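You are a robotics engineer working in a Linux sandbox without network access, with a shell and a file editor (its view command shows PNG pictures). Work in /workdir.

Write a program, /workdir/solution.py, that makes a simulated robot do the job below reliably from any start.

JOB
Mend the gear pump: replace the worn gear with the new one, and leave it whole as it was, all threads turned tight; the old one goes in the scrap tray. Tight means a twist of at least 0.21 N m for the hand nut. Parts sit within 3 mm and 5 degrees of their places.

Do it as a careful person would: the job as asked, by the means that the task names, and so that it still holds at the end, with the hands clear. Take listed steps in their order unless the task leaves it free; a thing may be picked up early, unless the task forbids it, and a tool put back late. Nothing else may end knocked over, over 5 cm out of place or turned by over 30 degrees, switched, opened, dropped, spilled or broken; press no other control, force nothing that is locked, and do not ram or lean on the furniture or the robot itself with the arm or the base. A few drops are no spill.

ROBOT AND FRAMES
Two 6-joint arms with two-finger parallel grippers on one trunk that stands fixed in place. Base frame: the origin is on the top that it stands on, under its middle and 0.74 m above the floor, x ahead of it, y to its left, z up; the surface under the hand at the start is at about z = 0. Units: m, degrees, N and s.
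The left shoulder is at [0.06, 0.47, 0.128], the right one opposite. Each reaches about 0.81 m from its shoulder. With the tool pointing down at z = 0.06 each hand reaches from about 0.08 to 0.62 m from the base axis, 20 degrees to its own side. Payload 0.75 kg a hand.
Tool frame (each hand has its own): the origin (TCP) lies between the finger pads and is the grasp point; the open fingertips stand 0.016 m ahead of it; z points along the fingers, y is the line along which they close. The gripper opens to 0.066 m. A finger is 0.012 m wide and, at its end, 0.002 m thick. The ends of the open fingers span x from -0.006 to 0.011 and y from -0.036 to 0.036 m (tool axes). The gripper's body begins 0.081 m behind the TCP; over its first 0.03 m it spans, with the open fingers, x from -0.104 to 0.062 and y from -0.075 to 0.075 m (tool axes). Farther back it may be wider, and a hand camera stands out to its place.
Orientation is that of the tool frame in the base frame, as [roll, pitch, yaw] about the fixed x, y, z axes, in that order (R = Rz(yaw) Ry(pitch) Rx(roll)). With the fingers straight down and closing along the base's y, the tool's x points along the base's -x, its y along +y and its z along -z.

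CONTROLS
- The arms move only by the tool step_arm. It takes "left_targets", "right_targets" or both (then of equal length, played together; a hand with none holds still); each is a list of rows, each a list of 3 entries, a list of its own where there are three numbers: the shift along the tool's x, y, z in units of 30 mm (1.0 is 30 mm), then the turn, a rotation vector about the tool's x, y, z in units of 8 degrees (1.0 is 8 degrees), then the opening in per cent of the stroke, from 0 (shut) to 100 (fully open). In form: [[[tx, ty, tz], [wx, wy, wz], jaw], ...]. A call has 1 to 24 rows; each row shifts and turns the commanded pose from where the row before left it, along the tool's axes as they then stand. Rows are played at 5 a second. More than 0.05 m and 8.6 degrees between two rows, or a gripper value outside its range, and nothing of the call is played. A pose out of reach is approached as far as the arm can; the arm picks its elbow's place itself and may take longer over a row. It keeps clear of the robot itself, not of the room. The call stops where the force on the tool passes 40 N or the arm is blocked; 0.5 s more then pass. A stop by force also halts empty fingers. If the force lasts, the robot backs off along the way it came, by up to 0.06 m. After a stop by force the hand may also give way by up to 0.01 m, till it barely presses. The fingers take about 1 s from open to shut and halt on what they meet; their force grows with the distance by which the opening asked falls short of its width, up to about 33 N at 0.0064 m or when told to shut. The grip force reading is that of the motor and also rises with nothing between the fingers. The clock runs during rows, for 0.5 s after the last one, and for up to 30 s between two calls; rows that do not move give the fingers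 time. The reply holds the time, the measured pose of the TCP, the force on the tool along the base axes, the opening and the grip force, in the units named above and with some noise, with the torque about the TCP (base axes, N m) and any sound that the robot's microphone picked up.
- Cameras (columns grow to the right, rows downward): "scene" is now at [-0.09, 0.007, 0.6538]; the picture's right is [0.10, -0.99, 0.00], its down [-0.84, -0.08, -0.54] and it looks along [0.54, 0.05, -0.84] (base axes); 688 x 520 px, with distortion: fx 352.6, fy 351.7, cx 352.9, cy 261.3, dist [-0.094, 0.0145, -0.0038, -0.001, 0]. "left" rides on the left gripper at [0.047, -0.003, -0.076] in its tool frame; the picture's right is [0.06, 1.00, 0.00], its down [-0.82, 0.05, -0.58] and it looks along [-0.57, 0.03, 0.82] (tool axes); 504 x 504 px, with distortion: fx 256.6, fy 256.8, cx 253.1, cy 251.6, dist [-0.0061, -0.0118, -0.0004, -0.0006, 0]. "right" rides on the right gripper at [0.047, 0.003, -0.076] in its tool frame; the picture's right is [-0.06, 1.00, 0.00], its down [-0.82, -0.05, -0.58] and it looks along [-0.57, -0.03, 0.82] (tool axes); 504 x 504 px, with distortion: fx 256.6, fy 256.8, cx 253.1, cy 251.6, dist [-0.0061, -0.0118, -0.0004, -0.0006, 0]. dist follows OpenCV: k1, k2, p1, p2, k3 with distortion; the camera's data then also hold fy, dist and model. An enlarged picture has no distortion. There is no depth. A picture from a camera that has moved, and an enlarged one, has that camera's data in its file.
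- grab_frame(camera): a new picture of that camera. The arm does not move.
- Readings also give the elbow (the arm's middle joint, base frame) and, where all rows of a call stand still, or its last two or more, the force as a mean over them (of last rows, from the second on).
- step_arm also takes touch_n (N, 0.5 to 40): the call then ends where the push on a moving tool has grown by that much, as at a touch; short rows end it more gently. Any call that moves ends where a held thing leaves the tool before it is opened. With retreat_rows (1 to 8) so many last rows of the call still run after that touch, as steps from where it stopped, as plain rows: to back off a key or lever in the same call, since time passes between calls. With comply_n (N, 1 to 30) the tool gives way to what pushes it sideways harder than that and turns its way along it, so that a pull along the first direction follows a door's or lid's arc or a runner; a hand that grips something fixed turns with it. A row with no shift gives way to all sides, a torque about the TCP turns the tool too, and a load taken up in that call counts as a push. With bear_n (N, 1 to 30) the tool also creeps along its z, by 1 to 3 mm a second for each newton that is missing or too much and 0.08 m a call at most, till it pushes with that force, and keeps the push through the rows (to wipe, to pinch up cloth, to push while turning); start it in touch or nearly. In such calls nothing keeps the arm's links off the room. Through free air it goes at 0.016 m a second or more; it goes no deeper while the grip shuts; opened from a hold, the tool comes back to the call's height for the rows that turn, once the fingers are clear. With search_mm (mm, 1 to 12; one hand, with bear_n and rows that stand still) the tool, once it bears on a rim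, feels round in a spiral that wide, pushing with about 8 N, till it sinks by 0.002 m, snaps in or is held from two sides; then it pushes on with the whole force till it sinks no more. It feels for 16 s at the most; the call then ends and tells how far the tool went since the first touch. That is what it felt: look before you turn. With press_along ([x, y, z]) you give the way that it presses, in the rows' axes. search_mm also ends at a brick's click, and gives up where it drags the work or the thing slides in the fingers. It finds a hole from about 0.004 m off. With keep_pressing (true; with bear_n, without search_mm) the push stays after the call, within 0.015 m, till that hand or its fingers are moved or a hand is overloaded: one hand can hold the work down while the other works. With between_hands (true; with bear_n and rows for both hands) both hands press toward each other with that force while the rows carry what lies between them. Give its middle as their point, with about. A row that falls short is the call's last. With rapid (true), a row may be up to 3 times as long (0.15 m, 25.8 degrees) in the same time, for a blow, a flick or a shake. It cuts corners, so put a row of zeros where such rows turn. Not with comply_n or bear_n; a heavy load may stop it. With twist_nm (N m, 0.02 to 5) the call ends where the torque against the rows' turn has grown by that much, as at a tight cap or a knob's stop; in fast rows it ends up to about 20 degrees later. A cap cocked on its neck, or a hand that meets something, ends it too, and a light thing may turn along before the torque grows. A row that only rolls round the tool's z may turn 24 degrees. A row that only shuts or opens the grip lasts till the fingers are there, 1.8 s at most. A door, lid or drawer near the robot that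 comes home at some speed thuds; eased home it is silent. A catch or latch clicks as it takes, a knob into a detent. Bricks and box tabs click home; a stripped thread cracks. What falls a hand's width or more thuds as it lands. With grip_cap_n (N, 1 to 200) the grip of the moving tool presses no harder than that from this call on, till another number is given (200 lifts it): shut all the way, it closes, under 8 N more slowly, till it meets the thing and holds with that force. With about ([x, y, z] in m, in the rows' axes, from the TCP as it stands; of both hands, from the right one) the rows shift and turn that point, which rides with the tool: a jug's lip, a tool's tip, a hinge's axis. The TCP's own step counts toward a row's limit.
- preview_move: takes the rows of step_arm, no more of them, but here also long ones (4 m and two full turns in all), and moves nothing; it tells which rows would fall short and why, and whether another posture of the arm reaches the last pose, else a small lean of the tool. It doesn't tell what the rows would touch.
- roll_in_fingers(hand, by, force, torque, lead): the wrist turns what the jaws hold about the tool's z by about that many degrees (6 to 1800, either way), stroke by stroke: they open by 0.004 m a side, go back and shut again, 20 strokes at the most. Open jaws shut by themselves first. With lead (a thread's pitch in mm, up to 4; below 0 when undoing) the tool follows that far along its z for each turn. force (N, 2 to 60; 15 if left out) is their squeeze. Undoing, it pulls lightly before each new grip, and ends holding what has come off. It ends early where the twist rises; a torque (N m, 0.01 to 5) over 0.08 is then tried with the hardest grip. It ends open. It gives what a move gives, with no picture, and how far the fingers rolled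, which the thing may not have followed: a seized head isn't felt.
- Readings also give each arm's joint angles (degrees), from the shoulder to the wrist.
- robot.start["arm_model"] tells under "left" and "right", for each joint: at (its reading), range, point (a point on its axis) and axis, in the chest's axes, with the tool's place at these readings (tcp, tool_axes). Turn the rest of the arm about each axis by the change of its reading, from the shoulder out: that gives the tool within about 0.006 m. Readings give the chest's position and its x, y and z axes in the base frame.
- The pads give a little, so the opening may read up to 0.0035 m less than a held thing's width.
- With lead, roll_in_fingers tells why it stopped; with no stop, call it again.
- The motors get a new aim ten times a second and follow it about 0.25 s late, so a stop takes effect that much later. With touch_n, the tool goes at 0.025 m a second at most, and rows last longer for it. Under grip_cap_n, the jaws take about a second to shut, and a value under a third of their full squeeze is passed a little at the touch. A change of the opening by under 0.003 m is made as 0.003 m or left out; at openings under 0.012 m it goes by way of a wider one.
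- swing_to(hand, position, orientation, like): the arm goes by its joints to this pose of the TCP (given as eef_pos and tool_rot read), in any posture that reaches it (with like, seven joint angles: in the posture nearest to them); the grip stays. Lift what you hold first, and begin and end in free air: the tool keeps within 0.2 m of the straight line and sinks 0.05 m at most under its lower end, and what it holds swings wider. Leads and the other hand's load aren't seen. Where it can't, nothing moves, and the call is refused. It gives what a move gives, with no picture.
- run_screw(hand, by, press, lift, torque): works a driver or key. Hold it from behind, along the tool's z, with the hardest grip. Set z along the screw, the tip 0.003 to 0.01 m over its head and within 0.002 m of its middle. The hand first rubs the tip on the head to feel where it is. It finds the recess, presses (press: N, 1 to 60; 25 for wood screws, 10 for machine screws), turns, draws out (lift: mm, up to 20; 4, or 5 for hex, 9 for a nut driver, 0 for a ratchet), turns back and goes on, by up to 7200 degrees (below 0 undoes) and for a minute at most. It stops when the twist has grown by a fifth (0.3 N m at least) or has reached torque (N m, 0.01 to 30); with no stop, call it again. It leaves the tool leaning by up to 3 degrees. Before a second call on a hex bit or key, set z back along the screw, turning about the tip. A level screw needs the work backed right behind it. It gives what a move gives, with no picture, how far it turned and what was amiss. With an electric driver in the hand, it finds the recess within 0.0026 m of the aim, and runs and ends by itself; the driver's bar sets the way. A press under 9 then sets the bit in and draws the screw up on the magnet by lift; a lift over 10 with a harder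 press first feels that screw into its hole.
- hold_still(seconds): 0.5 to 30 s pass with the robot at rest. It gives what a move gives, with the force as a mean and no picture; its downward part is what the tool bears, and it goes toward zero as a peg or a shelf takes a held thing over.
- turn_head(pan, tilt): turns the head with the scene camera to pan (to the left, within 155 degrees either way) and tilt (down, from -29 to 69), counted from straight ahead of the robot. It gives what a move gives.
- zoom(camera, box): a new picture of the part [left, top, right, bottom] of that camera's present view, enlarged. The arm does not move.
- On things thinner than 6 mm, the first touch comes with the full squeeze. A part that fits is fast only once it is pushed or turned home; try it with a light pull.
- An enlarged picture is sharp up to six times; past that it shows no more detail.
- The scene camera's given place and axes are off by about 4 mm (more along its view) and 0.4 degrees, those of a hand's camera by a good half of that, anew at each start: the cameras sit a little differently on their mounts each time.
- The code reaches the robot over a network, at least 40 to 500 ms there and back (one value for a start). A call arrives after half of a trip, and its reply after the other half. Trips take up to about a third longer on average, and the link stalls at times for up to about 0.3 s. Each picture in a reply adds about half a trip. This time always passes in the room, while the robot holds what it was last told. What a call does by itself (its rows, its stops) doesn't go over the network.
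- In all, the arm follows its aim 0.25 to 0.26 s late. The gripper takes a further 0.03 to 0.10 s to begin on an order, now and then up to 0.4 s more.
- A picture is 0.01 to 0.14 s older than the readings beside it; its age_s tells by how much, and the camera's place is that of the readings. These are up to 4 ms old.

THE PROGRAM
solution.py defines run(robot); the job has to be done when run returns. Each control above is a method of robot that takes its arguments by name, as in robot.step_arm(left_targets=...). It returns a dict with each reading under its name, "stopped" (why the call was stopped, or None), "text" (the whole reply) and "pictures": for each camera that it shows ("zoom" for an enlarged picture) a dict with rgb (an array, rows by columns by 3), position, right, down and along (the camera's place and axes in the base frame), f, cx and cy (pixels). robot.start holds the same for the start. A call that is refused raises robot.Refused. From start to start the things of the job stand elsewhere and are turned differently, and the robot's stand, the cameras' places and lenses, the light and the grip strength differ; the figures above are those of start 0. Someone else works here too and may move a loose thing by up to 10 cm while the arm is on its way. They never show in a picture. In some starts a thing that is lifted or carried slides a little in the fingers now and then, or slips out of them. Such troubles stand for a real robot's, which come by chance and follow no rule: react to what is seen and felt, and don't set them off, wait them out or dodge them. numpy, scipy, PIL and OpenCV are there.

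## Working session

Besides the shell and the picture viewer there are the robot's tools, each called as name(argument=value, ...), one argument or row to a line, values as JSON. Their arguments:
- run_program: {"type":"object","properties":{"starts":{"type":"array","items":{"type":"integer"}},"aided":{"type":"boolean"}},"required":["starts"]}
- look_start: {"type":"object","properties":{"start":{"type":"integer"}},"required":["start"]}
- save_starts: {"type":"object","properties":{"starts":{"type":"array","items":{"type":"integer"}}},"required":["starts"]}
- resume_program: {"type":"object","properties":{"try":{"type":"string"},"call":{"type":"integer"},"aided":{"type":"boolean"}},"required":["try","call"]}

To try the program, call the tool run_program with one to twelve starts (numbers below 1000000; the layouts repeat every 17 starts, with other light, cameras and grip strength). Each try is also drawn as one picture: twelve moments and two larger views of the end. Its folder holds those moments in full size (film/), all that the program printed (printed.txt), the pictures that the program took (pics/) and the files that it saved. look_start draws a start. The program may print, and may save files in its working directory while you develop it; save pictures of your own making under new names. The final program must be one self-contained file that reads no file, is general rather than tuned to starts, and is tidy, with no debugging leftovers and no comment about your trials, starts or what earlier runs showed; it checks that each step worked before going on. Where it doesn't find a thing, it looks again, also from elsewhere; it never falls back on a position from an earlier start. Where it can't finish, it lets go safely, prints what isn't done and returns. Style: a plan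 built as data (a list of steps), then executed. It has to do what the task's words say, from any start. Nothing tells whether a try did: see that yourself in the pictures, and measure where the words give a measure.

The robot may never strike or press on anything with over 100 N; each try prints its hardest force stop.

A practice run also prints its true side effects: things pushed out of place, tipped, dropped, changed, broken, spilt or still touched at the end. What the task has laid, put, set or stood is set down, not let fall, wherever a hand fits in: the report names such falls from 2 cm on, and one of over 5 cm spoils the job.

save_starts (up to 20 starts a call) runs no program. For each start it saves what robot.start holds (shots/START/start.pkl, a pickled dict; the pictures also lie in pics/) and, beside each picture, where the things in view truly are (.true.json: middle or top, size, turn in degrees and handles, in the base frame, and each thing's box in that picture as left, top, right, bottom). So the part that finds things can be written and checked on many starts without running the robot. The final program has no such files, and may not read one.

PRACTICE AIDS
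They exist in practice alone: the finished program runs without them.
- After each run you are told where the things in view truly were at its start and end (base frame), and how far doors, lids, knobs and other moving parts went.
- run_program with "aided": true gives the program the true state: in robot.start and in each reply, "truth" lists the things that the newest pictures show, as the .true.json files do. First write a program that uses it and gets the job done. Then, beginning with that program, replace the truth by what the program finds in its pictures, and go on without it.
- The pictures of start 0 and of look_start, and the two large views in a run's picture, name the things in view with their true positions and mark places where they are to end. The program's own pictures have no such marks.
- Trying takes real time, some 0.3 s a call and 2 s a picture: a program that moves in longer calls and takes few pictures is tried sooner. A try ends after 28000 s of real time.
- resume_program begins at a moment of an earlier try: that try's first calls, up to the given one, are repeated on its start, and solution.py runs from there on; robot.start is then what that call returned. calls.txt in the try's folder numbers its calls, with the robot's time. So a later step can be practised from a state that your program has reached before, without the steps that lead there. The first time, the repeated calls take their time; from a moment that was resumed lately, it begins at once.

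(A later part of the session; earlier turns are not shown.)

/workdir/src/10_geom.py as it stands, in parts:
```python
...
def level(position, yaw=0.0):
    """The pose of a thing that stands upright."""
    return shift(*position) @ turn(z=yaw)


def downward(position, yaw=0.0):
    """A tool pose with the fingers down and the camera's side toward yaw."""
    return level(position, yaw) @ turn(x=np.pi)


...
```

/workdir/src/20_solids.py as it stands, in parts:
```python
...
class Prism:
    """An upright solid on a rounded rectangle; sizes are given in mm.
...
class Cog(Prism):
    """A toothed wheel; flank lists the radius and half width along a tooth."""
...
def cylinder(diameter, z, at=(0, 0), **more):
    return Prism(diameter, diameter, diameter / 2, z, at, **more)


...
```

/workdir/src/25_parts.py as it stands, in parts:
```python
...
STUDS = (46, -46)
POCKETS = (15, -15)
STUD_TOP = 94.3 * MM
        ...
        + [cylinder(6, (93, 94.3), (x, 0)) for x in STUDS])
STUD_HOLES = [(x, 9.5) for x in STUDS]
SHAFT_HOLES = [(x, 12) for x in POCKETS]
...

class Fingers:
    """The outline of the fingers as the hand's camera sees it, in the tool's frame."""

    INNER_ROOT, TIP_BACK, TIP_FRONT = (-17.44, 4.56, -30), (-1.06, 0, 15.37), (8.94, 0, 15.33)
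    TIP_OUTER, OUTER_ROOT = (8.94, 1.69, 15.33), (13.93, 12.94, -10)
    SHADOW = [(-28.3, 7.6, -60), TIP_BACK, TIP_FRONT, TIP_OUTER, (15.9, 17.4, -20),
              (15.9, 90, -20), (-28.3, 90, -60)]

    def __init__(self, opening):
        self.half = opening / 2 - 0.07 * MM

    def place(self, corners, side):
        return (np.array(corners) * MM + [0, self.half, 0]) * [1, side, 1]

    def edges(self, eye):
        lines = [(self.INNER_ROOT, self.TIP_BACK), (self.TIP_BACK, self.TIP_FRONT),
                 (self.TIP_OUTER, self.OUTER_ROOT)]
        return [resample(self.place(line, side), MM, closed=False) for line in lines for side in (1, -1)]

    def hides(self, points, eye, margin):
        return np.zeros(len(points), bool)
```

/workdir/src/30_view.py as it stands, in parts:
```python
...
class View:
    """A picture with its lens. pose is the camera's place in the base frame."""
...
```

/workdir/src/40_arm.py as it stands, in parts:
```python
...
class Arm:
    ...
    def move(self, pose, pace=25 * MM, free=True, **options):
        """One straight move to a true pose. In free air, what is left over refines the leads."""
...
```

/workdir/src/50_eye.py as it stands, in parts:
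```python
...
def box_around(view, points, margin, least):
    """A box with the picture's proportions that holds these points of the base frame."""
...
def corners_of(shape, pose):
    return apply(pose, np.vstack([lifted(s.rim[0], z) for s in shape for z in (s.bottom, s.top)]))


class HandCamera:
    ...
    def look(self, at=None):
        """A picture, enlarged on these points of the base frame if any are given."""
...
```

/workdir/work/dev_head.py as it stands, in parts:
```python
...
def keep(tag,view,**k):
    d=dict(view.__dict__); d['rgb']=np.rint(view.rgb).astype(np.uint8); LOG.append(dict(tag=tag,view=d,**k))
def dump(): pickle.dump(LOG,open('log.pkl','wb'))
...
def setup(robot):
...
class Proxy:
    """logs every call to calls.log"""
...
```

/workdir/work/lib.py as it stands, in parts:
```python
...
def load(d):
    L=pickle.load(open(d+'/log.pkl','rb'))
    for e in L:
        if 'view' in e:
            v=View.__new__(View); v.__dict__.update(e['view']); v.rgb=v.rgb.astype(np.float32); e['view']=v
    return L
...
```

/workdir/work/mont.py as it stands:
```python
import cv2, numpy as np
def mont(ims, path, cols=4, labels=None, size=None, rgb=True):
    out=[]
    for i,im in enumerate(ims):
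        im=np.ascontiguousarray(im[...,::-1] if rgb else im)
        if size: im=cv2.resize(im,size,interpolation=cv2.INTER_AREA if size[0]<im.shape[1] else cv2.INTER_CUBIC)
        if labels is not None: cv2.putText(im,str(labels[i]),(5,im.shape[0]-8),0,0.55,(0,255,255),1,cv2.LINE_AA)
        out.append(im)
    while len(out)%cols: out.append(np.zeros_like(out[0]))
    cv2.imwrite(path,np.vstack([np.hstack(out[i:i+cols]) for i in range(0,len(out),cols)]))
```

View /workdir/work/a.png

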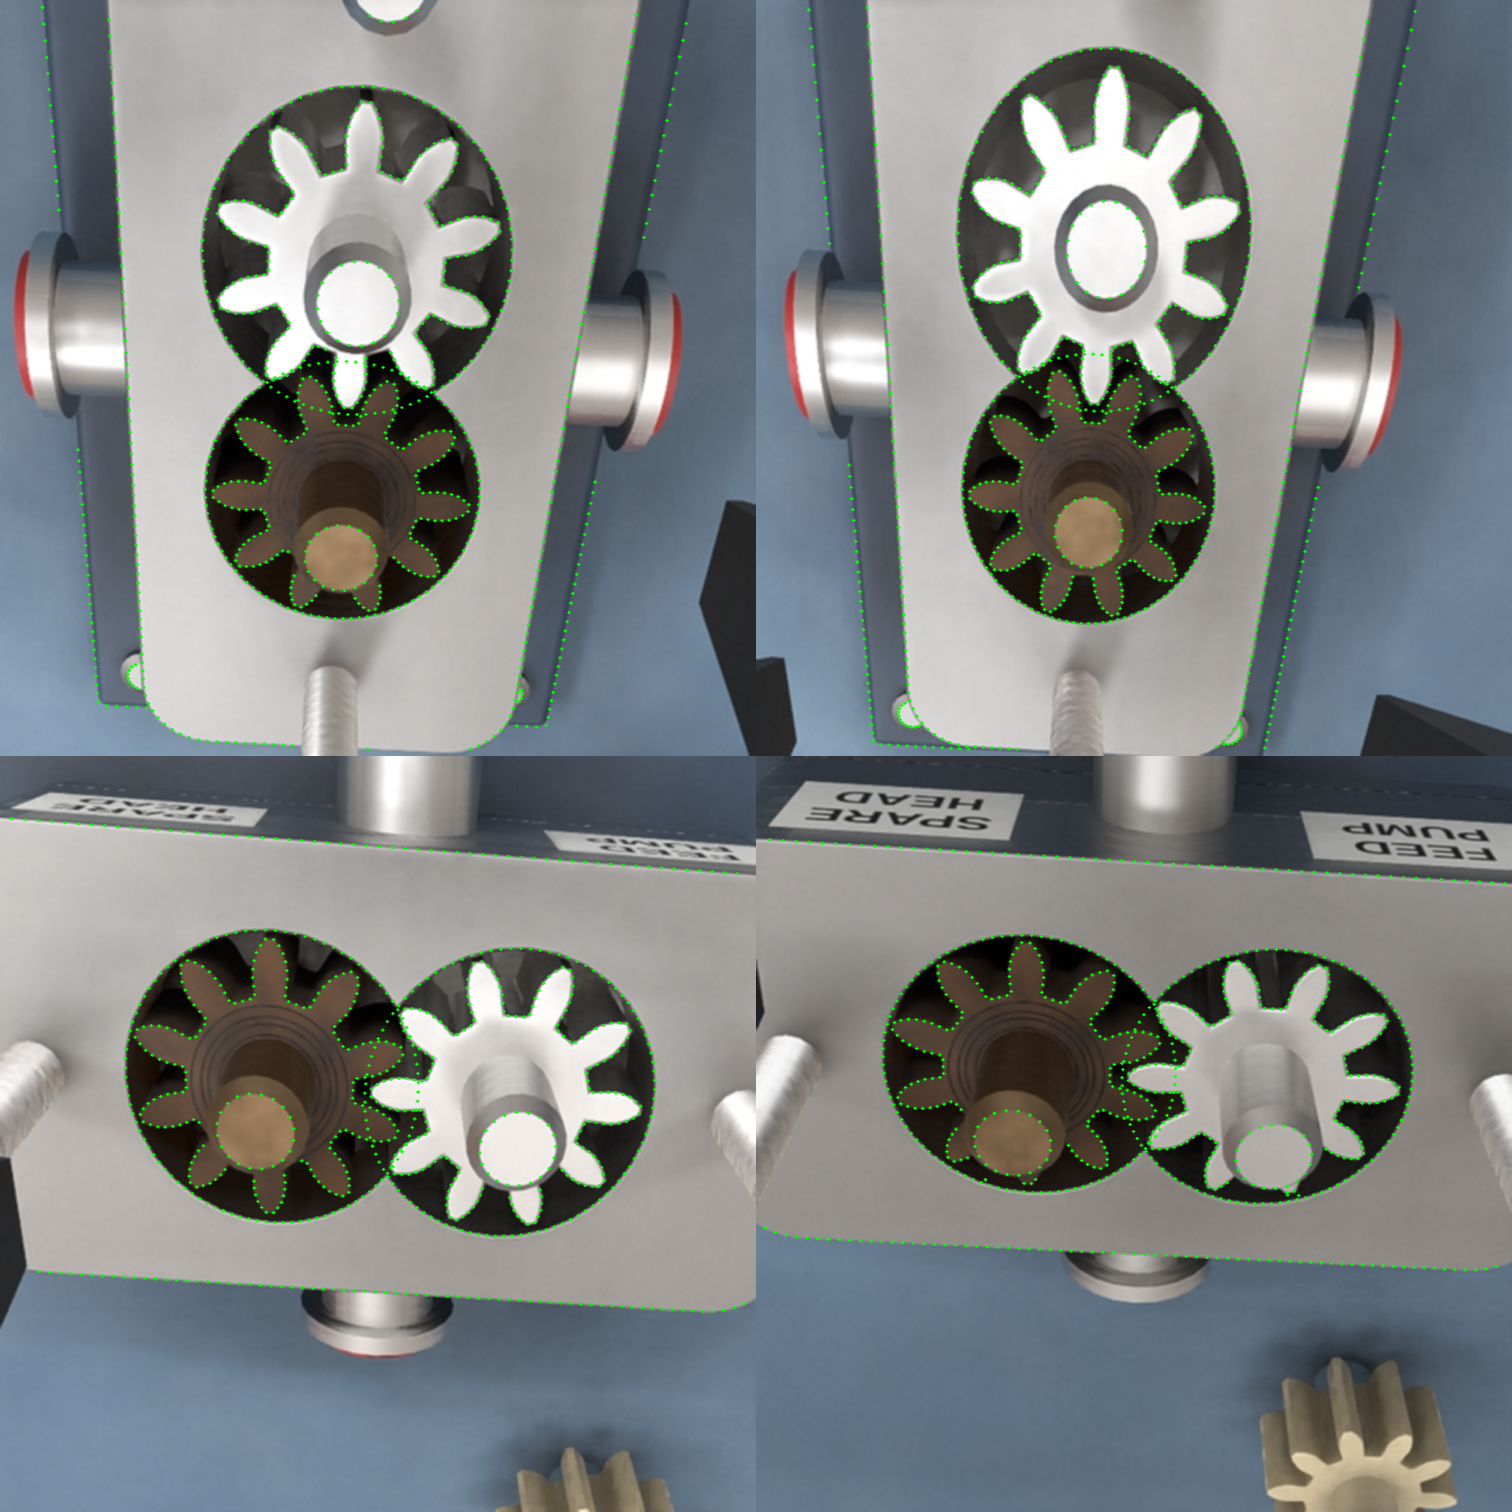

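```bash
cd /workdir
python3 - <<'E'
s=open('src/25_parts.py').read()
a=s.index('STUD_HOLES ='); b=s.index('class Fingers')
s=s[:a]+'''PLATE_HOLES = [(x, 9.55) for x in STUDS] + [(x, 13.3) for x in POCKETS]
WEAR_PLATE = [Prism(113.85, 47.85, 10, (0, 8), holes=PLATE_HOLES, spacing=1.5)]
BEARING_PLATE = [Prism(113.9, 50.95, 10, (0, 10), holes=PLATE_HOLES, spacing=1.5)]
COVER = [Prism(113.4, 53.5, 9.9, (0, 9), holes=[(x, 10) for x in STUDS], spacing=1.5),
         Prism(42, 22, 3, (9, 21), shows='')]
NUT = [cylinder(28.6, (0, 17.2), holes=[(0, 8.4)], spacing=1.2)]
GEAR = [Cog(10, [(10.75, 1.85), (13.6, 2.16), (15.8, 1.81), (17.7, 0.67)], (8, 32.4)),
        cylinder(12, (32.4, 48.4), shows=''), cylinder(9, (48.5, 50))]


'''+s[b:]
s=s.replace('POCKETS = (15, -15)','POCKETS = (15.4, -15.4)')
open('src/25_parts.py','w').write(s)
E
cat > work/x5.py <<'E'
def run(robot):
  try:
    robot=Proxy(robot); sv=View(robot.start['pictures']['scene']); tr=robot.start['truth']
    def scene(tag):
        r=robot.zoom(camera='scene',box=box_around(sv,[[0,0,0],[0,.45,0],[.45,.55,0],[.45,-.05,0]],0,1/5)); keep(tag,View(r['pictures']['zoom']),truth=r.get('truth'))
    keep('start',sv,truth=tr); scene('scene0')
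    arm,eye,P=setup(robot); robot.arm=arm; robot.P=P
    keep('whole',eye.look(),P=P); scene('scene1')
    def at(n):
        t=[t for t in tr if t['name']==n]
        return np.array(t[0].get('centre',t[0].get('top'))[:2]) if t else None
    g=at('new gear'); t=at('scrap tray')
    if g is not None:
        arm.move(downward((*(g-[0,.02]),.15),np.pi/2)); keep('gear far',eye.look()); keep('gear zoom',eye.look(corners_of(GEAR,level((*g,0)))))
    if t is not None:
        arm.move(downward((*t,.17),np.pi/2)); keep('tray',eye.look())
    print(time.time()-robot.t0,time.ctime())
  finally: dump()
E
./mk x5; python3 -c "
import pickle
print(pickle.load(open('shots/3/start.pkl','rb'))['truth'])"
```

```text
697 solution.py
Traceback (most recent call last):
  File "<string>", line 3, in <module>
    print(pickle.load(open('shots/3/start.pkl','rb'))['truth'])
          ~~~~~~~~~~~~~~~~~~~~~~~~~~~~~~~~~~~~~~~~~~~^^^^^^^^^
KeyError: 'truth'
```

run_program(
  starts=[0,1,2,4,5,6,7,8],
  aided=true,
)

```text
start 0: the program ran to its end; ended at 11 s after 13 calls; force stops 0; side effects: none; picture: runs/013_start0/film.png
truly, at the start (base frame, m): new gear middle [0.191, 0.278, 0.025], turned -36.0 degrees; wear plate middle [0.26, 0.272, 0.052], turned -90.0 degrees; bearing plate middle [0.26, 0.272, 0.061], turned -90.0 degrees; pump cover middle [0.26, 0.272, 0.077], turned -90.0 degrees; hand nut middle [0.26, 0.318, 0.084], turned -90.0 degrees; hand nut middle [0.26, 0.226, 0.084], turned -90.0 degrees; scrap tray top [0.206, 0.076, 0.004], turned -100.0 degrees; stirrer gland middle [0.262, -0.669, 0.077], turned -90.0 degrees; stem thermometer middle [0.2, -0.669, 0.049], turned -90.0 degrees; leaflet middle [0.556, 0.26, 0.133], turned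 -84.0 degrees; leaflet middle [0.539, -0.308, 0.133], turned -90.0 degrees; paddle stirrer middle [0.475, -0.765, 0.09], turned -90.0 degrees; scrap tray middle [0.206, 0.076, 0.018], turned -100.0 degrees
truly, at the end (base frame, m): new gear middle [0.191, 0.278, 0.025], turned -36.0 degrees; wear plate middle [0.26, 0.272, 0.052], turned -90.0 degrees; bearing plate middle [0.26, 0.272, 0.061], turned -90.0 degrees; pump cover middle [0.26, 0.272, 0.077], turned -90.0 degrees; hand nut middle [0.26, 0.318, 0.084], turned -90.0 degrees; hand nut middle [0.26, 0.226, 0.084], turned -90.0 degrees; scrap tray top [0.206, 0.076, 0.004], turned -100.0 degrees; scrap tray middle [0.206, 0.076, 0.018], turned -100.0 degrees; centring ring middle [0.226, -0.052, 0.007], turned -90.0 degrees; centring ring middle [0.298, -0.052, 0.007], turned -90.0 degrees; hose nozzle middle [0.24, -0.122, 0.024], turned -90.0 degrees; centring ring middle [0.37, -0.052, 0.007], turned -90.0 degrees; vent plug middle [0.315, -0.118, 0.024], turned -90.0 degrees; vacuum sensor middle [0.39, -0.122, 0.026], turned -90.0 degrees; stirrer gland middle [0.262, -0.669, 0.077], turned -90.0 degrees; stem thermometer middle [0.2, -0.669, 0.049], turned -90.0 degrees
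calib True [ 48.63  -5.14 -79.99]
first 0.9358974358974359 [ 5.21 -0.9   0.52  0.29 -1.16  0.17]
29.77814292907715 Mon Dec 28 19:56:34 2026

start 1: the program ran to its end; ended at 15 s after 13 calls; force stops 0; side effects: none; picture: runs/013_start1/film.png
truly, at the start (base frame, m): new gear middle [0.371, 0.276, 0.025], turned -87.0 degrees; wear plate middle [0.26, 0.272, 0.052], turned -90.0 degrees; bearing plate middle [0.26, 0.272, 0.061], turned -90.0 degrees; pump cover middle [0.26, 0.272, 0.077], turned -90.0 degrees; hand nut middle [0.26, 0.318, 0.084], turned -90.0 degrees; hand nut middle [0.26, 0.226, 0.084], turned -90.0 degrees; scrap tray top [0.163, 0.066, 0.004], turned -101.0 degrees; stirrer gland middle [0.262, -0.669, 0.077], turned -90.0 degrees; stem thermometer middle [0.2, -0.669, 0.049], turned -90.0 degrees; leaflet middle [0.539, -0.308, 0.133], turned -90.0 degrees; leaflet middle [0.548, 0.195, 0.133], turned -102.0 degrees; scrap tray middle [0.163, 0.066, 0.018], turned -101.0 degrees; paddle stirrer middle [0.475, -0.765, 0.09], turned -90.0 degrees
truly, at the end (base frame, m): new gear middle [0.371, 0.276, 0.025], turned -87.0 degrees; wear plate middle [0.26, 0.272, 0.052], turned -90.0 degrees; bearing plate middle [0.26, 0.272, 0.061], turned -90.0 degrees; pump cover middle [0.26, 0.272, 0.077], turned -90.0 degrees; hand nut middle [0.26, 0.318, 0.084], turned -90.0 degrees; hand nut middle [0.26, 0.226, 0.084], turned -90.0 degrees; scrap tray top [0.163, 0.066, 0.004], turned -101.0 degrees; scrap tray middle [0.163, 0.066, 0.018], turned -101.0 degrees; centring ring middle [0.226, -0.052, 0.007], turned -90.0 degrees; centring ring middle [0.298, -0.052, 0.007], turned -90.0 degrees; hose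 nozzle middle [0.24, -0.122, 0.024], turned -90.0 degrees; vent plug middle [0.315, -0.118, 0.024], turned -90.0 degrees; stirrer gland middle [0.262, -0.669, 0.077], turned -90.0 degrees; vacuum sensor middle [0.39, -0.122, 0.026], turned -90.0 degrees; stem thermometer middle [0.2, -0.669, 0.049], turned -90.0 degrees; thermometer pocket middle [0.138, -0.669, 0.05], turned -90.0 degrees
calib True [ 45.22   0.38 -71.57]
first 0.9175704989154013 [ 7.37  7.42  0.89  2.72 -0.88 -1.18]
37.05975341796875 Mon Dec 28 19:56:47 2026

start 2: the program ran to its end; ended at 15 s after 13 calls; force stops 0; side effects: none; picture: runs/013_start2/film.png
truly, at the start (base frame, m): new gear middle [0.375, 0.333, 0.025], turned 86.0 degrees; wear plate middle [0.26, 0.222, 0.052], turned -90.0 degrees; bearing plate middle [0.26, 0.222, 0.061], turned -90.0 degrees; pump cover middle [0.26, 0.222, 0.077], turned -90.0 degrees; hand nut middle [0.26, 0.268, 0.084], turned -90.0 degrees; hand nut middle [0.26, 0.176, 0.084], turned -90.0 degrees; scrap tray top [0.232, 0.017, 0.004], turned -76.0 degrees; leaflet middle [0.539, -0.358, 0.133], turned -90.0 degrees; stirrer gland middle [0.262, -0.719, 0.077], turned -90.0 degrees; stem thermometer middle [0.2, -0.719, 0.049], turned -90.0 degrees; leaflet middle [0.566, 0.221, 0.133], turned -97.0 degrees; vent plug middle [0.315, -0.168, 0.024], turned -90.0 degrees; hose nozzle middle [0.24, -0.172, 0.024], turned -90.0 degrees; vacuum sensor middle [0.39, -0.172, 0.026], turned -90.0 degrees
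truly, at the end (base frame, m): new gear middle [0.375, 0.333, 0.025], turned 86.0 degrees; wear plate middle [0.26, 0.222, 0.052], turned -90.0 degrees; bearing plate middle [0.26, 0.222, 0.061], turned -90.0 degrees; pump cover middle [0.26, 0.222, 0.077], turned -90.0 degrees; hand nut middle [0.26, 0.268, 0.084], turned -90.0 degrees; hand nut middle [0.26, 0.176, 0.084], turned -90.0 degrees; scrap tray top [0.232, 0.017, 0.004], turned -76.0 degrees; scrap tray middle [0.232, 0.017, 0.018], turned -76.0 degrees; centring ring middle [0.226, -0.102, 0.007], turned -90.0 degrees; centring ring middle [0.298, -0.102, 0.007], turned -90.0 degrees; hose nozzle middle [0.24, -0.172, 0.024], turned -90.0 degrees; centring ring middle [0.37, -0.102, 0.007], turned -90.0 degrees; vent plug middle [0.315, -0.168, 0.024], turned -90.0 degrees; vacuum sensor middle [0.39, -0.172, 0.026], turned -90.0 degrees; stirrer gland middle [0.262, -0.719, 0.077], turned -90.0 degrees; leaflet middle [0.539, -0.358, 0.133], turned -90.0 degrees
calib True [ 44.86  -2.19 -75.88]
first 0.9387308533916849 [-13.27  -2.52   1.48  -1.72   2.04   3.03]
36.50973844528198 Mon Dec 28 19:56:48 2026

start 4: the program ran to its end; ended at 13 s after 13 calls; force stops 0; side effects: none; picture: runs/013_start4/film.png
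truly, at the start (base frame, m): new gear middle [0.326, 0.478, 0.025], turned 168.0 degrees; wear plate middle [0.26, 0.322, 0.052], turned -90.0 degrees; bearing plate middle [0.26, 0.322, 0.061], turned -90.0 degrees; pump cover middle [0.26, 0.322, 0.077], turned -90.0 degrees; hand nut middle [0.26, 0.368, 0.084], turned -90.0 degrees; hand nut middle [0.26, 0.276, 0.084], turned -90.0 degrees; scrap tray top [0.222, 0.119, 0.004], turned -58.0 degrees; stirrer gland middle [0.262, -0.619, 0.077], turned -90.0 degrees; stem thermometer middle [0.2, -0.619, 0.049], turned -90.0 degrees; leaflet middle [0.564, 0.203, 0.133], turned -85.0 degrees; leaflet middle [0.539, -0.258, 0.133], turned -90.0 degrees; head plate middle [0.152, -0.745, 0.022], turned 90.0 degrees
truly, at the end (base frame, m): new gear middle [0.326, 0.478, 0.025], turned 168.0 degrees; wear plate middle [0.26, 0.322, 0.052], turned -90.0 degrees; bearing plate middle [0.26, 0.322, 0.061], turned -90.0 degrees; pump cover middle [0.26, 0.322, 0.077], turned -90.0 degrees; hand nut middle [0.26, 0.368, 0.084], turned -90.0 degrees; hand nut middle [0.26, 0.276, 0.084], turned -90.0 degrees; scrap tray top [0.222, 0.119, 0.004], turned -58.0 degrees; scrap tray middle [0.222, 0.119, 0.018], turned -58.0 degrees; centring ring middle [0.226, -0.002, 0.007], turned -90.0 degrees; centring ring middle [0.298, -0.002, 0.007], turned -90.0 degrees; hose nozzle middle [0.24, -0.072, 0.024], turned -90.0 degrees; centring ring middle [0.37, -0.002, 0.007], turned -90.0 degrees; vent plug middle [0.315, -0.068, 0.024], turned -90.0 degrees; stirrer gland middle [0.262, -0.619, 0.077], turned -90.0 degrees; vacuum sensor middle [0.39, -0.072, 0.026], turned -90.0 degrees; stem thermometer middle [0.2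, -0.619, 0.049], turned -90.0 degrees
calib True [ 46.99  -2.99 -73.2 ]
first 0.954248366013072 [-1.48 -3.38  1.04 -1.26 -0.27  1.71]
32.41022562980652 Mon Dec 28 19:56:44 2026

start 5: the program ran to its end; ended at 15 s after 13 calls; force stops 0; side effects: none; picture: runs/013_start5/film.png
truly, at the start (base frame, m): new gear middle [0.323, 0.23, 0.025], turned 57.0 degrees; wear plate middle [0.26, 0.272, 0.052], turned -90.0 degrees; bearing plate middle [0.26, 0.272, 0.061], turned -90.0 degrees; pump cover middle [0.26, 0.272, 0.077], turned -90.0 degrees; hand nut middle [0.26, 0.318, 0.084], turned -90.0 degrees; hand nut middle [0.26, 0.226, 0.084], turned -90.0 degrees; scrap tray top [0.239, 0.055, 0.004], turned -83.0 degrees; stirrer gland middle [0.262, -0.669, 0.077], turned -90.0 degrees; stem thermometer middle [0.2, -0.669, 0.049], turned -90.0 degrees; leaflet middle [0.536, 0.34, 0.133], turned -91.0 degrees; leaflet middle [0.539, -0.308, 0.133], turned -90.0 degrees; scrap tray middle [0.239, 0.055, 0.018], turned -83.0 degrees
truly, at the end (base frame, m): new gear middle [0.323, 0.23, 0.025], turned 57.0 degrees; wear plate middle [0.26, 0.272, 0.052], turned -90.0 degrees; bearing plate middle [0.26, 0.272, 0.061], turned -90.0 degrees; pump cover middle [0.26, 0.272, 0.077], turned -90.0 degrees; hand nut middle [0.26, 0.318, 0.084], turned -90.0 degrees; hand nut middle [0.26, 0.226, 0.084], turned -90.0 degrees; scrap tray top [0.239, 0.055, 0.004], turned -83.0 degrees; scrap tray middle [0.239, 0.055, 0.018], turned -83.0 degrees; centring ring middle [0.226, -0.052, 0.007], turned -90.0 degrees; centring ring middle [0.298, -0.052, 0.007], turned -90.0 degrees; hose nozzle middle [0.24, -0.122, 0.024], turned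 -90.0 degrees; centring ring middle [0.37, -0.052, 0.007], turned -90.0 degrees; vent plug middle [0.315, -0.118, 0.024], turned -90.0 degrees; vacuum sensor middle [0.39, -0.122, 0.026], turned -90.0 degrees; stirrer gland middle [0.262, -0.669, 0.077], turned -90.0 degrees; stem thermometer middle [0.2, -0.669, 0.049], turned -90.0 degrees
calib True [ 45.31  -2.27 -74.73]
first 0.9484978540772532 [-1.72  5.35  0.86  1.23  0.58 -0.37]
44.53085994720459 Mon Dec 28 19:55:56 2026

start 6: the program ran to its end; ended at 17 s after 13 calls; force stops 0; side effects: none; picture: runs/013_start6/film.png
truly, at the start (base frame, m): new gear middle [0.346, 0.195, 0.025], turned -98.0 degrees; wear plate middle [0.26, 0.272, 0.052], turned -90.0 degrees; bearing plate middle [0.26, 0.272, 0.061], turned -90.0 degrees; pump cover middle [0.26, 0.272, 0.077], turned -90.0 degrees; hand nut middle [0.26, 0.318, 0.084], turned -90.0 degrees; hand nut middle [0.26, 0.226, 0.084], turned -90.0 degrees; scrap tray top [0.217, 0.099, 0.004], turned -107.0 degrees; leaflet middle [0.496, 0.29, 0.133], turned -91.0 degrees; stirrer gland middle [0.262, -0.669, 0.077], turned -90.0 degrees; stem thermometer middle [0.2, -0.669, 0.049], turned -90.0 degrees; leaflet middle [0.539, -0.308, 0.133], turned -90.0 degrees
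truly, at the end (base frame, m): new gear middle [0.346, 0.195, 0.025], turned -98.0 degrees; wear plate middle [0.26, 0.272, 0.052], turned -90.0 degrees; bearing plate middle [0.26, 0.272, 0.061], turned -90.0 degrees; pump cover middle [0.26, 0.272, 0.077], turned -90.0 degrees; hand nut middle [0.26, 0.318, 0.084], turned -90.0 degrees; hand nut middle [0.26, 0.226, 0.084], turned -90.0 degrees; scrap tray top [0.217, 0.099, 0.004], turned -107.0 degrees; scrap tray middle [0.217, 0.099, 0.018], turned -107.0 degrees; centring ring middle [0.226, -0.052, 0.007], turned -90.0 degrees; centring ring middle [0.298, -0.052, 0.007], turned -90.0 degrees; hose nozzle middle [0.24, -0.122, 0.024], turned -90.0 degrees; centring ring middle [0.37, -0.052, 0.007], turned -90.0 degrees; vent plug middle [0.315, -0.118, 0.024], turned -90.0 degrees; vacuum sensor middle [0.39, -0.122, 0.026], turned -90.0 degrees; stirrer gland middle [0.262, -0.669, 0.077], turned -90.0 degrees; stem thermometer middle [0.2, -0.669, 0.049], turned -90.0 degrees
calib True [ 49.12  -1.92 -76.72]
first 0.9344608879492601 [ 0.67 -1.35  0.37 -0.29 -0.22  7.1 ]
45.630584716796875 Mon Dec 28 19:55:57 2026

start 7: the program ran to its end; ended at 12 s after 13 calls; force stops 0; side effects: none; picture: runs/013_start7/film.png
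truly, at the start (base frame, m): new gear middle [0.187, 0.378, 0.025], turned -165.0 degrees; wear plate middle [0.26, 0.272, 0.052], turned -90.0 degrees; bearing plate middle [0.26, 0.272, 0.061], turned -90.0 degrees; pump cover middle [0.26, 0.272, 0.077], turned -90.0 degrees; hand nut middle [0.26, 0.318, 0.084], turned -90.0 degrees; hand nut middle [0.26, 0.226, 0.084], turned -90.0 degrees; scrap tray top [0.155, 0.102, 0.004], turned -121.0 degrees; stirrer gland middle [0.262, -0.669, 0.077], turned -90.0 degrees; stem thermometer middle [0.2, -0.669, 0.049], turned -90.0 degrees; leaflet middle [0.578, 0.197, 0.133], turned -78.0 degrees; leaflet middle [0.539, -0.308, 0.133], turned -90.0 degrees; scrap tray middle [0.155, 0.102, 0.018], turned -121.0 degrees; paddle stirrer middle [0.475, -0.765, 0.09], turned -90.0 degrees
truly, at the end (base frame, m): new gear middle [0.187, 0.378, 0.025], turned -165.0 degrees; wear plate middle [0.26, 0.272, 0.052], turned -90.0 degrees; bearing plate middle [0.26, 0.272, 0.061], turned -90.0 degrees; pump cover middle [0.26, 0.272, 0.077], turned -90.0 degrees; hand nut middle [0.26, 0.318, 0.084], turned -90.0 degrees; hand nut middle [0.26, 0.226, 0.084], turned -90.0 degrees; scrap tray top [0.155, 0.102, 0.004], turned -121.0 degrees; scrap tray middle [0.155, 0.102, 0.018], turned -121.0 degrees; centring ring middle [0.226, -0.052, 0.007], turned -90.0 degrees; centring ring middle [0.298, -0.052, 0.007], turned -90.0 degrees; hose nozzle middle [0.24, -0.122, 0.024], turned -90.0 degrees; vent plug middle [0.315, -0.118, 0.024], turned -90.0 degrees; centring ring middle [0.37, -0.052, 0.007], turned -90.0 degrees; stirrer gland middle [0.262, -0.669, 0.077], turned -90.0 degrees; stem thermometer middle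 [0.2, -0.669, 0.049], turned -90.0 degrees; vacuum sensor middle [0.39, -0.122, 0.026], turned -90.0 degrees
calib True [ 47.52  -4.34 -76.13]
first 0.9299363057324841 [-5.45  8.5   1.65  1.91  1.71  1.97]
39.800999879837036 Mon Dec 28 19:55:44 2026

start 8: the program ran to its end; ended at 12 s after 13 calls; force stops 0; side effects: none; picture: runs/013_start8/film.png
truly, at the start (base frame, m): new gear middle [0.369, 0.367, 0.025], turned -126.0 degrees; wear plate middle [0.26, 0.272, 0.052], turned -90.0 degrees; bearing plate middle [0.26, 0.272, 0.061], turned -90.0 degrees; pump cover middle [0.26, 0.272, 0.077], turned -90.0 degrees; hand nut middle [0.26, 0.318, 0.084], turned -90.0 degrees; hand nut middle [0.26, 0.226, 0.084], turned -90.0 degrees; scrap tray top [0.174, 0.094, 0.004], turned -63.0 degrees; stirrer gland middle [0.262, -0.669, 0.077], turned -90.0 degrees; leaflet middle [0.574, 0.209, 0.133], turned -99.0 degrees; stem thermometer middle [0.2, -0.669, 0.049], turned -90.0 degrees; leaflet middle [0.539, -0.308, 0.133], turned -90.0 degrees; scrap tray middle [0.174, 0.094, 0.018], turned -63.0 degrees
truly, at the end (base frame, m): new gear middle [0.369, 0.367, 0.025], turned -126.0 degrees; wear plate middle [0.26, 0.272, 0.052], turned -90.0 degrees; bearing plate middle [0.26, 0.272, 0.061], turned -90.0 degrees; pump cover middle [0.26, 0.272, 0.077], turned -90.0 degrees; hand nut middle [0.26, 0.318, 0.084], turned -90.0 degrees; hand nut middle [0.26, 0.226, 0.084], turned -90.0 degrees; scrap tray top [0.174, 0.094, 0.004], turned -63.0 degrees; scrap tray middle [0.174, 0.094, 0.018], turned -63.0 degrees; centring ring middle [0.226, -0.052, 0.007], turned -90.0 degrees; centring ring middle [0.298, -0.052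, 0.007], turned -90.0 degrees; hose nozzle middle [0.24, -0.122, 0.024], turned -90.0 degrees; centring ring middle [0.37, -0.052, 0.007], turned -90.0 degrees; vent plug middle [0.315, -0.118, 0.024], turned -90.0 degrees; stirrer gland middle [0.262, -0.669, 0.077], turned -90.0 degrees; stem thermometer middle [0.2, -0.669, 0.049], turned -90.0 degrees; vacuum sensor middle [0.39, -0.122, 0.026], turned -90.0 degrees
calib True [ 45.86  -4.67 -70.91]
first 0.9250535331905781 [ 1.9  -0.47 -0.14 -0.   -0.4  -2.99]
41.95206260681152 Mon Dec 28 19:55:52 2026
```

```bash
cd /workdir
cat > work/t11.py <<'E'
from lib import *
tag=sys.argv[1]; ds=sorted(glob.glob('/workdir/runs/013_*'))
ims=[[e for e in load(d) if e['tag']==tag][0]['view'].rgb.astype(np.uint8) for d in ds]
h,w=ims[0].shape[:2]; s=float(sys.argv[2])
mont(ims,'work/a.png',int(sys.argv[3]),[d[-6:] for d in ds],(int(w*s),int(h*s)))
E
python3 work/t11.py scene1 0.8 3
```

```text
(no output)
```

View /workdir/work/a.png

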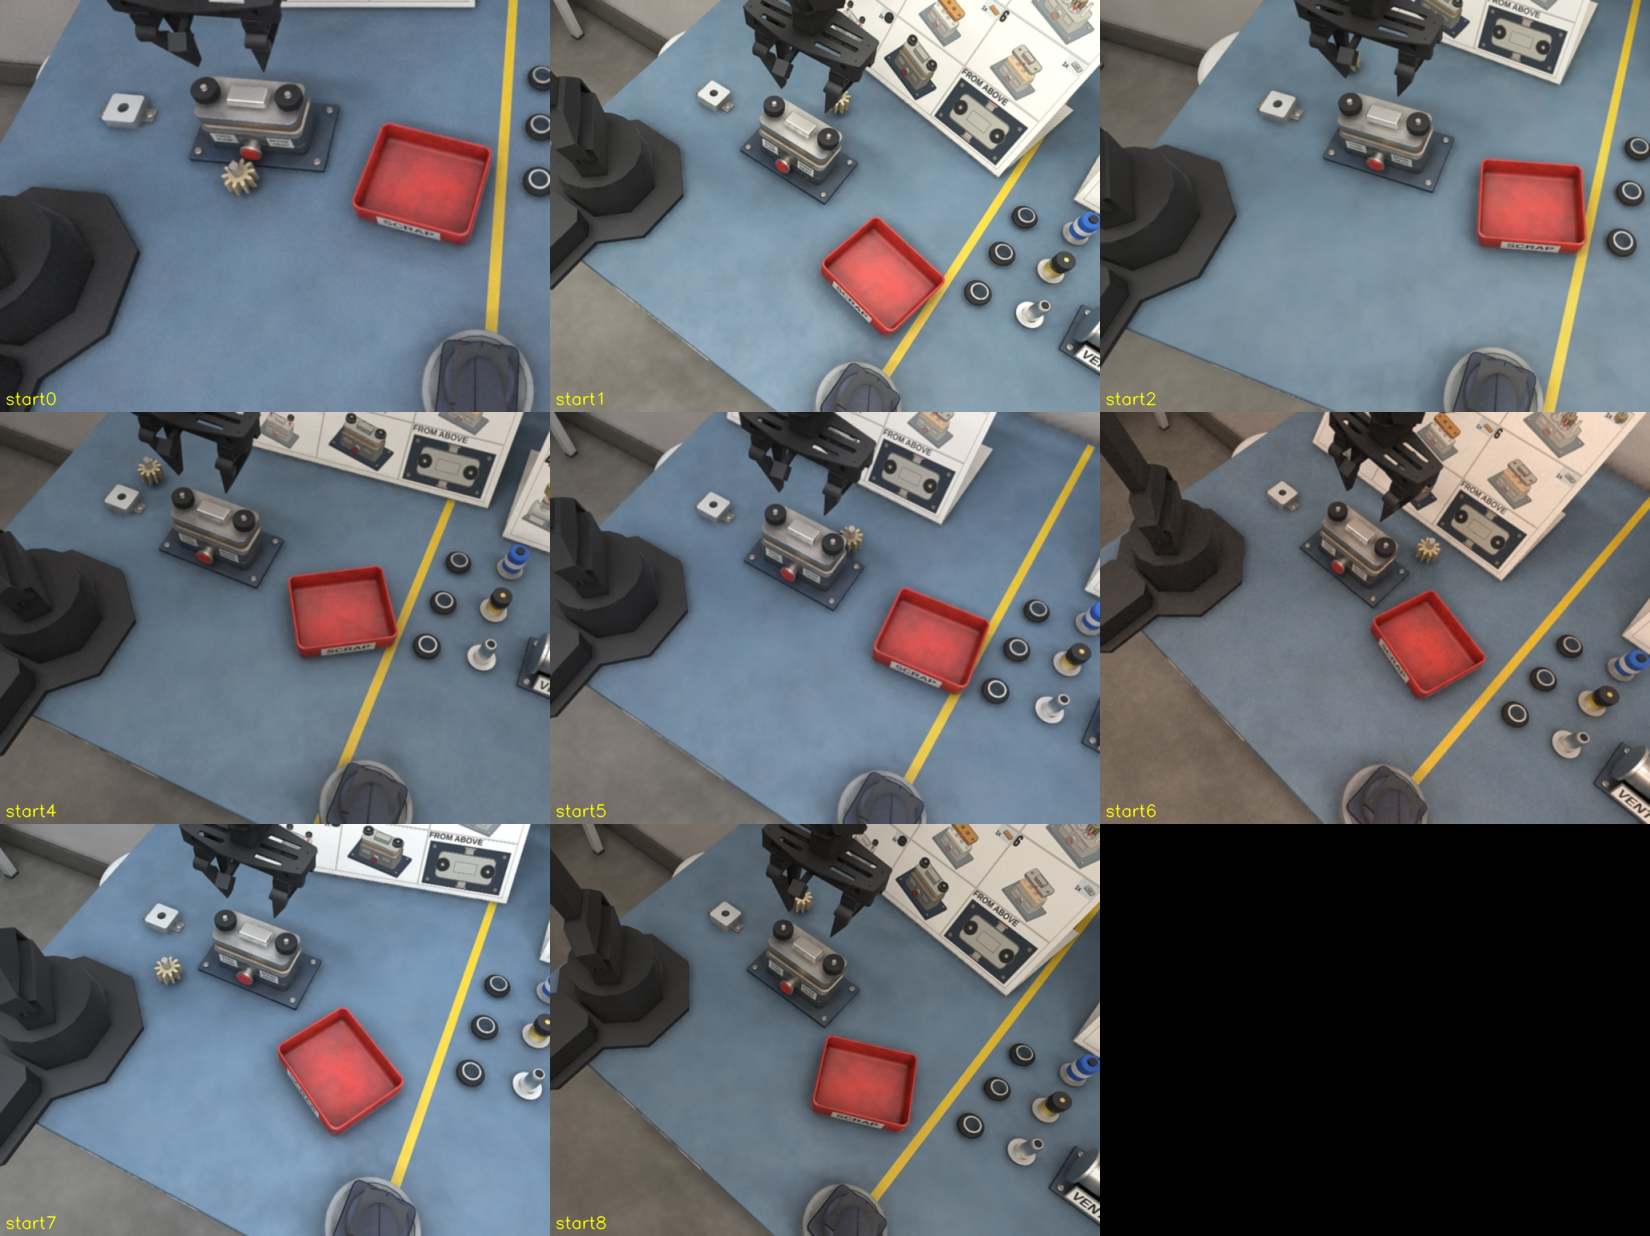

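```bash
cd /workdir; cat > work/t11.py <<'E'
from lib import *
ds=sorted(glob.glob('/workdir/runs/013_*')); ims=[]
Ls=[load(d) for d in ds]
for tag in sys.argv[3:]:
    ims+=[[e for e in L if e['tag']==tag][0]['view'].rgb.astype(np.uint8) for L in Ls]
h,w=ims[0].shape[:2]; s=float(sys.argv[1])
mont(ims,'work/a.png',int(sys.argv[2]),[d[-6:] for d in ds]*3,(int(w*s),int(h*s)))
E
python3 work/t11.py 0.75 4 'gear zoom' tray
```

```text
(no output)
```

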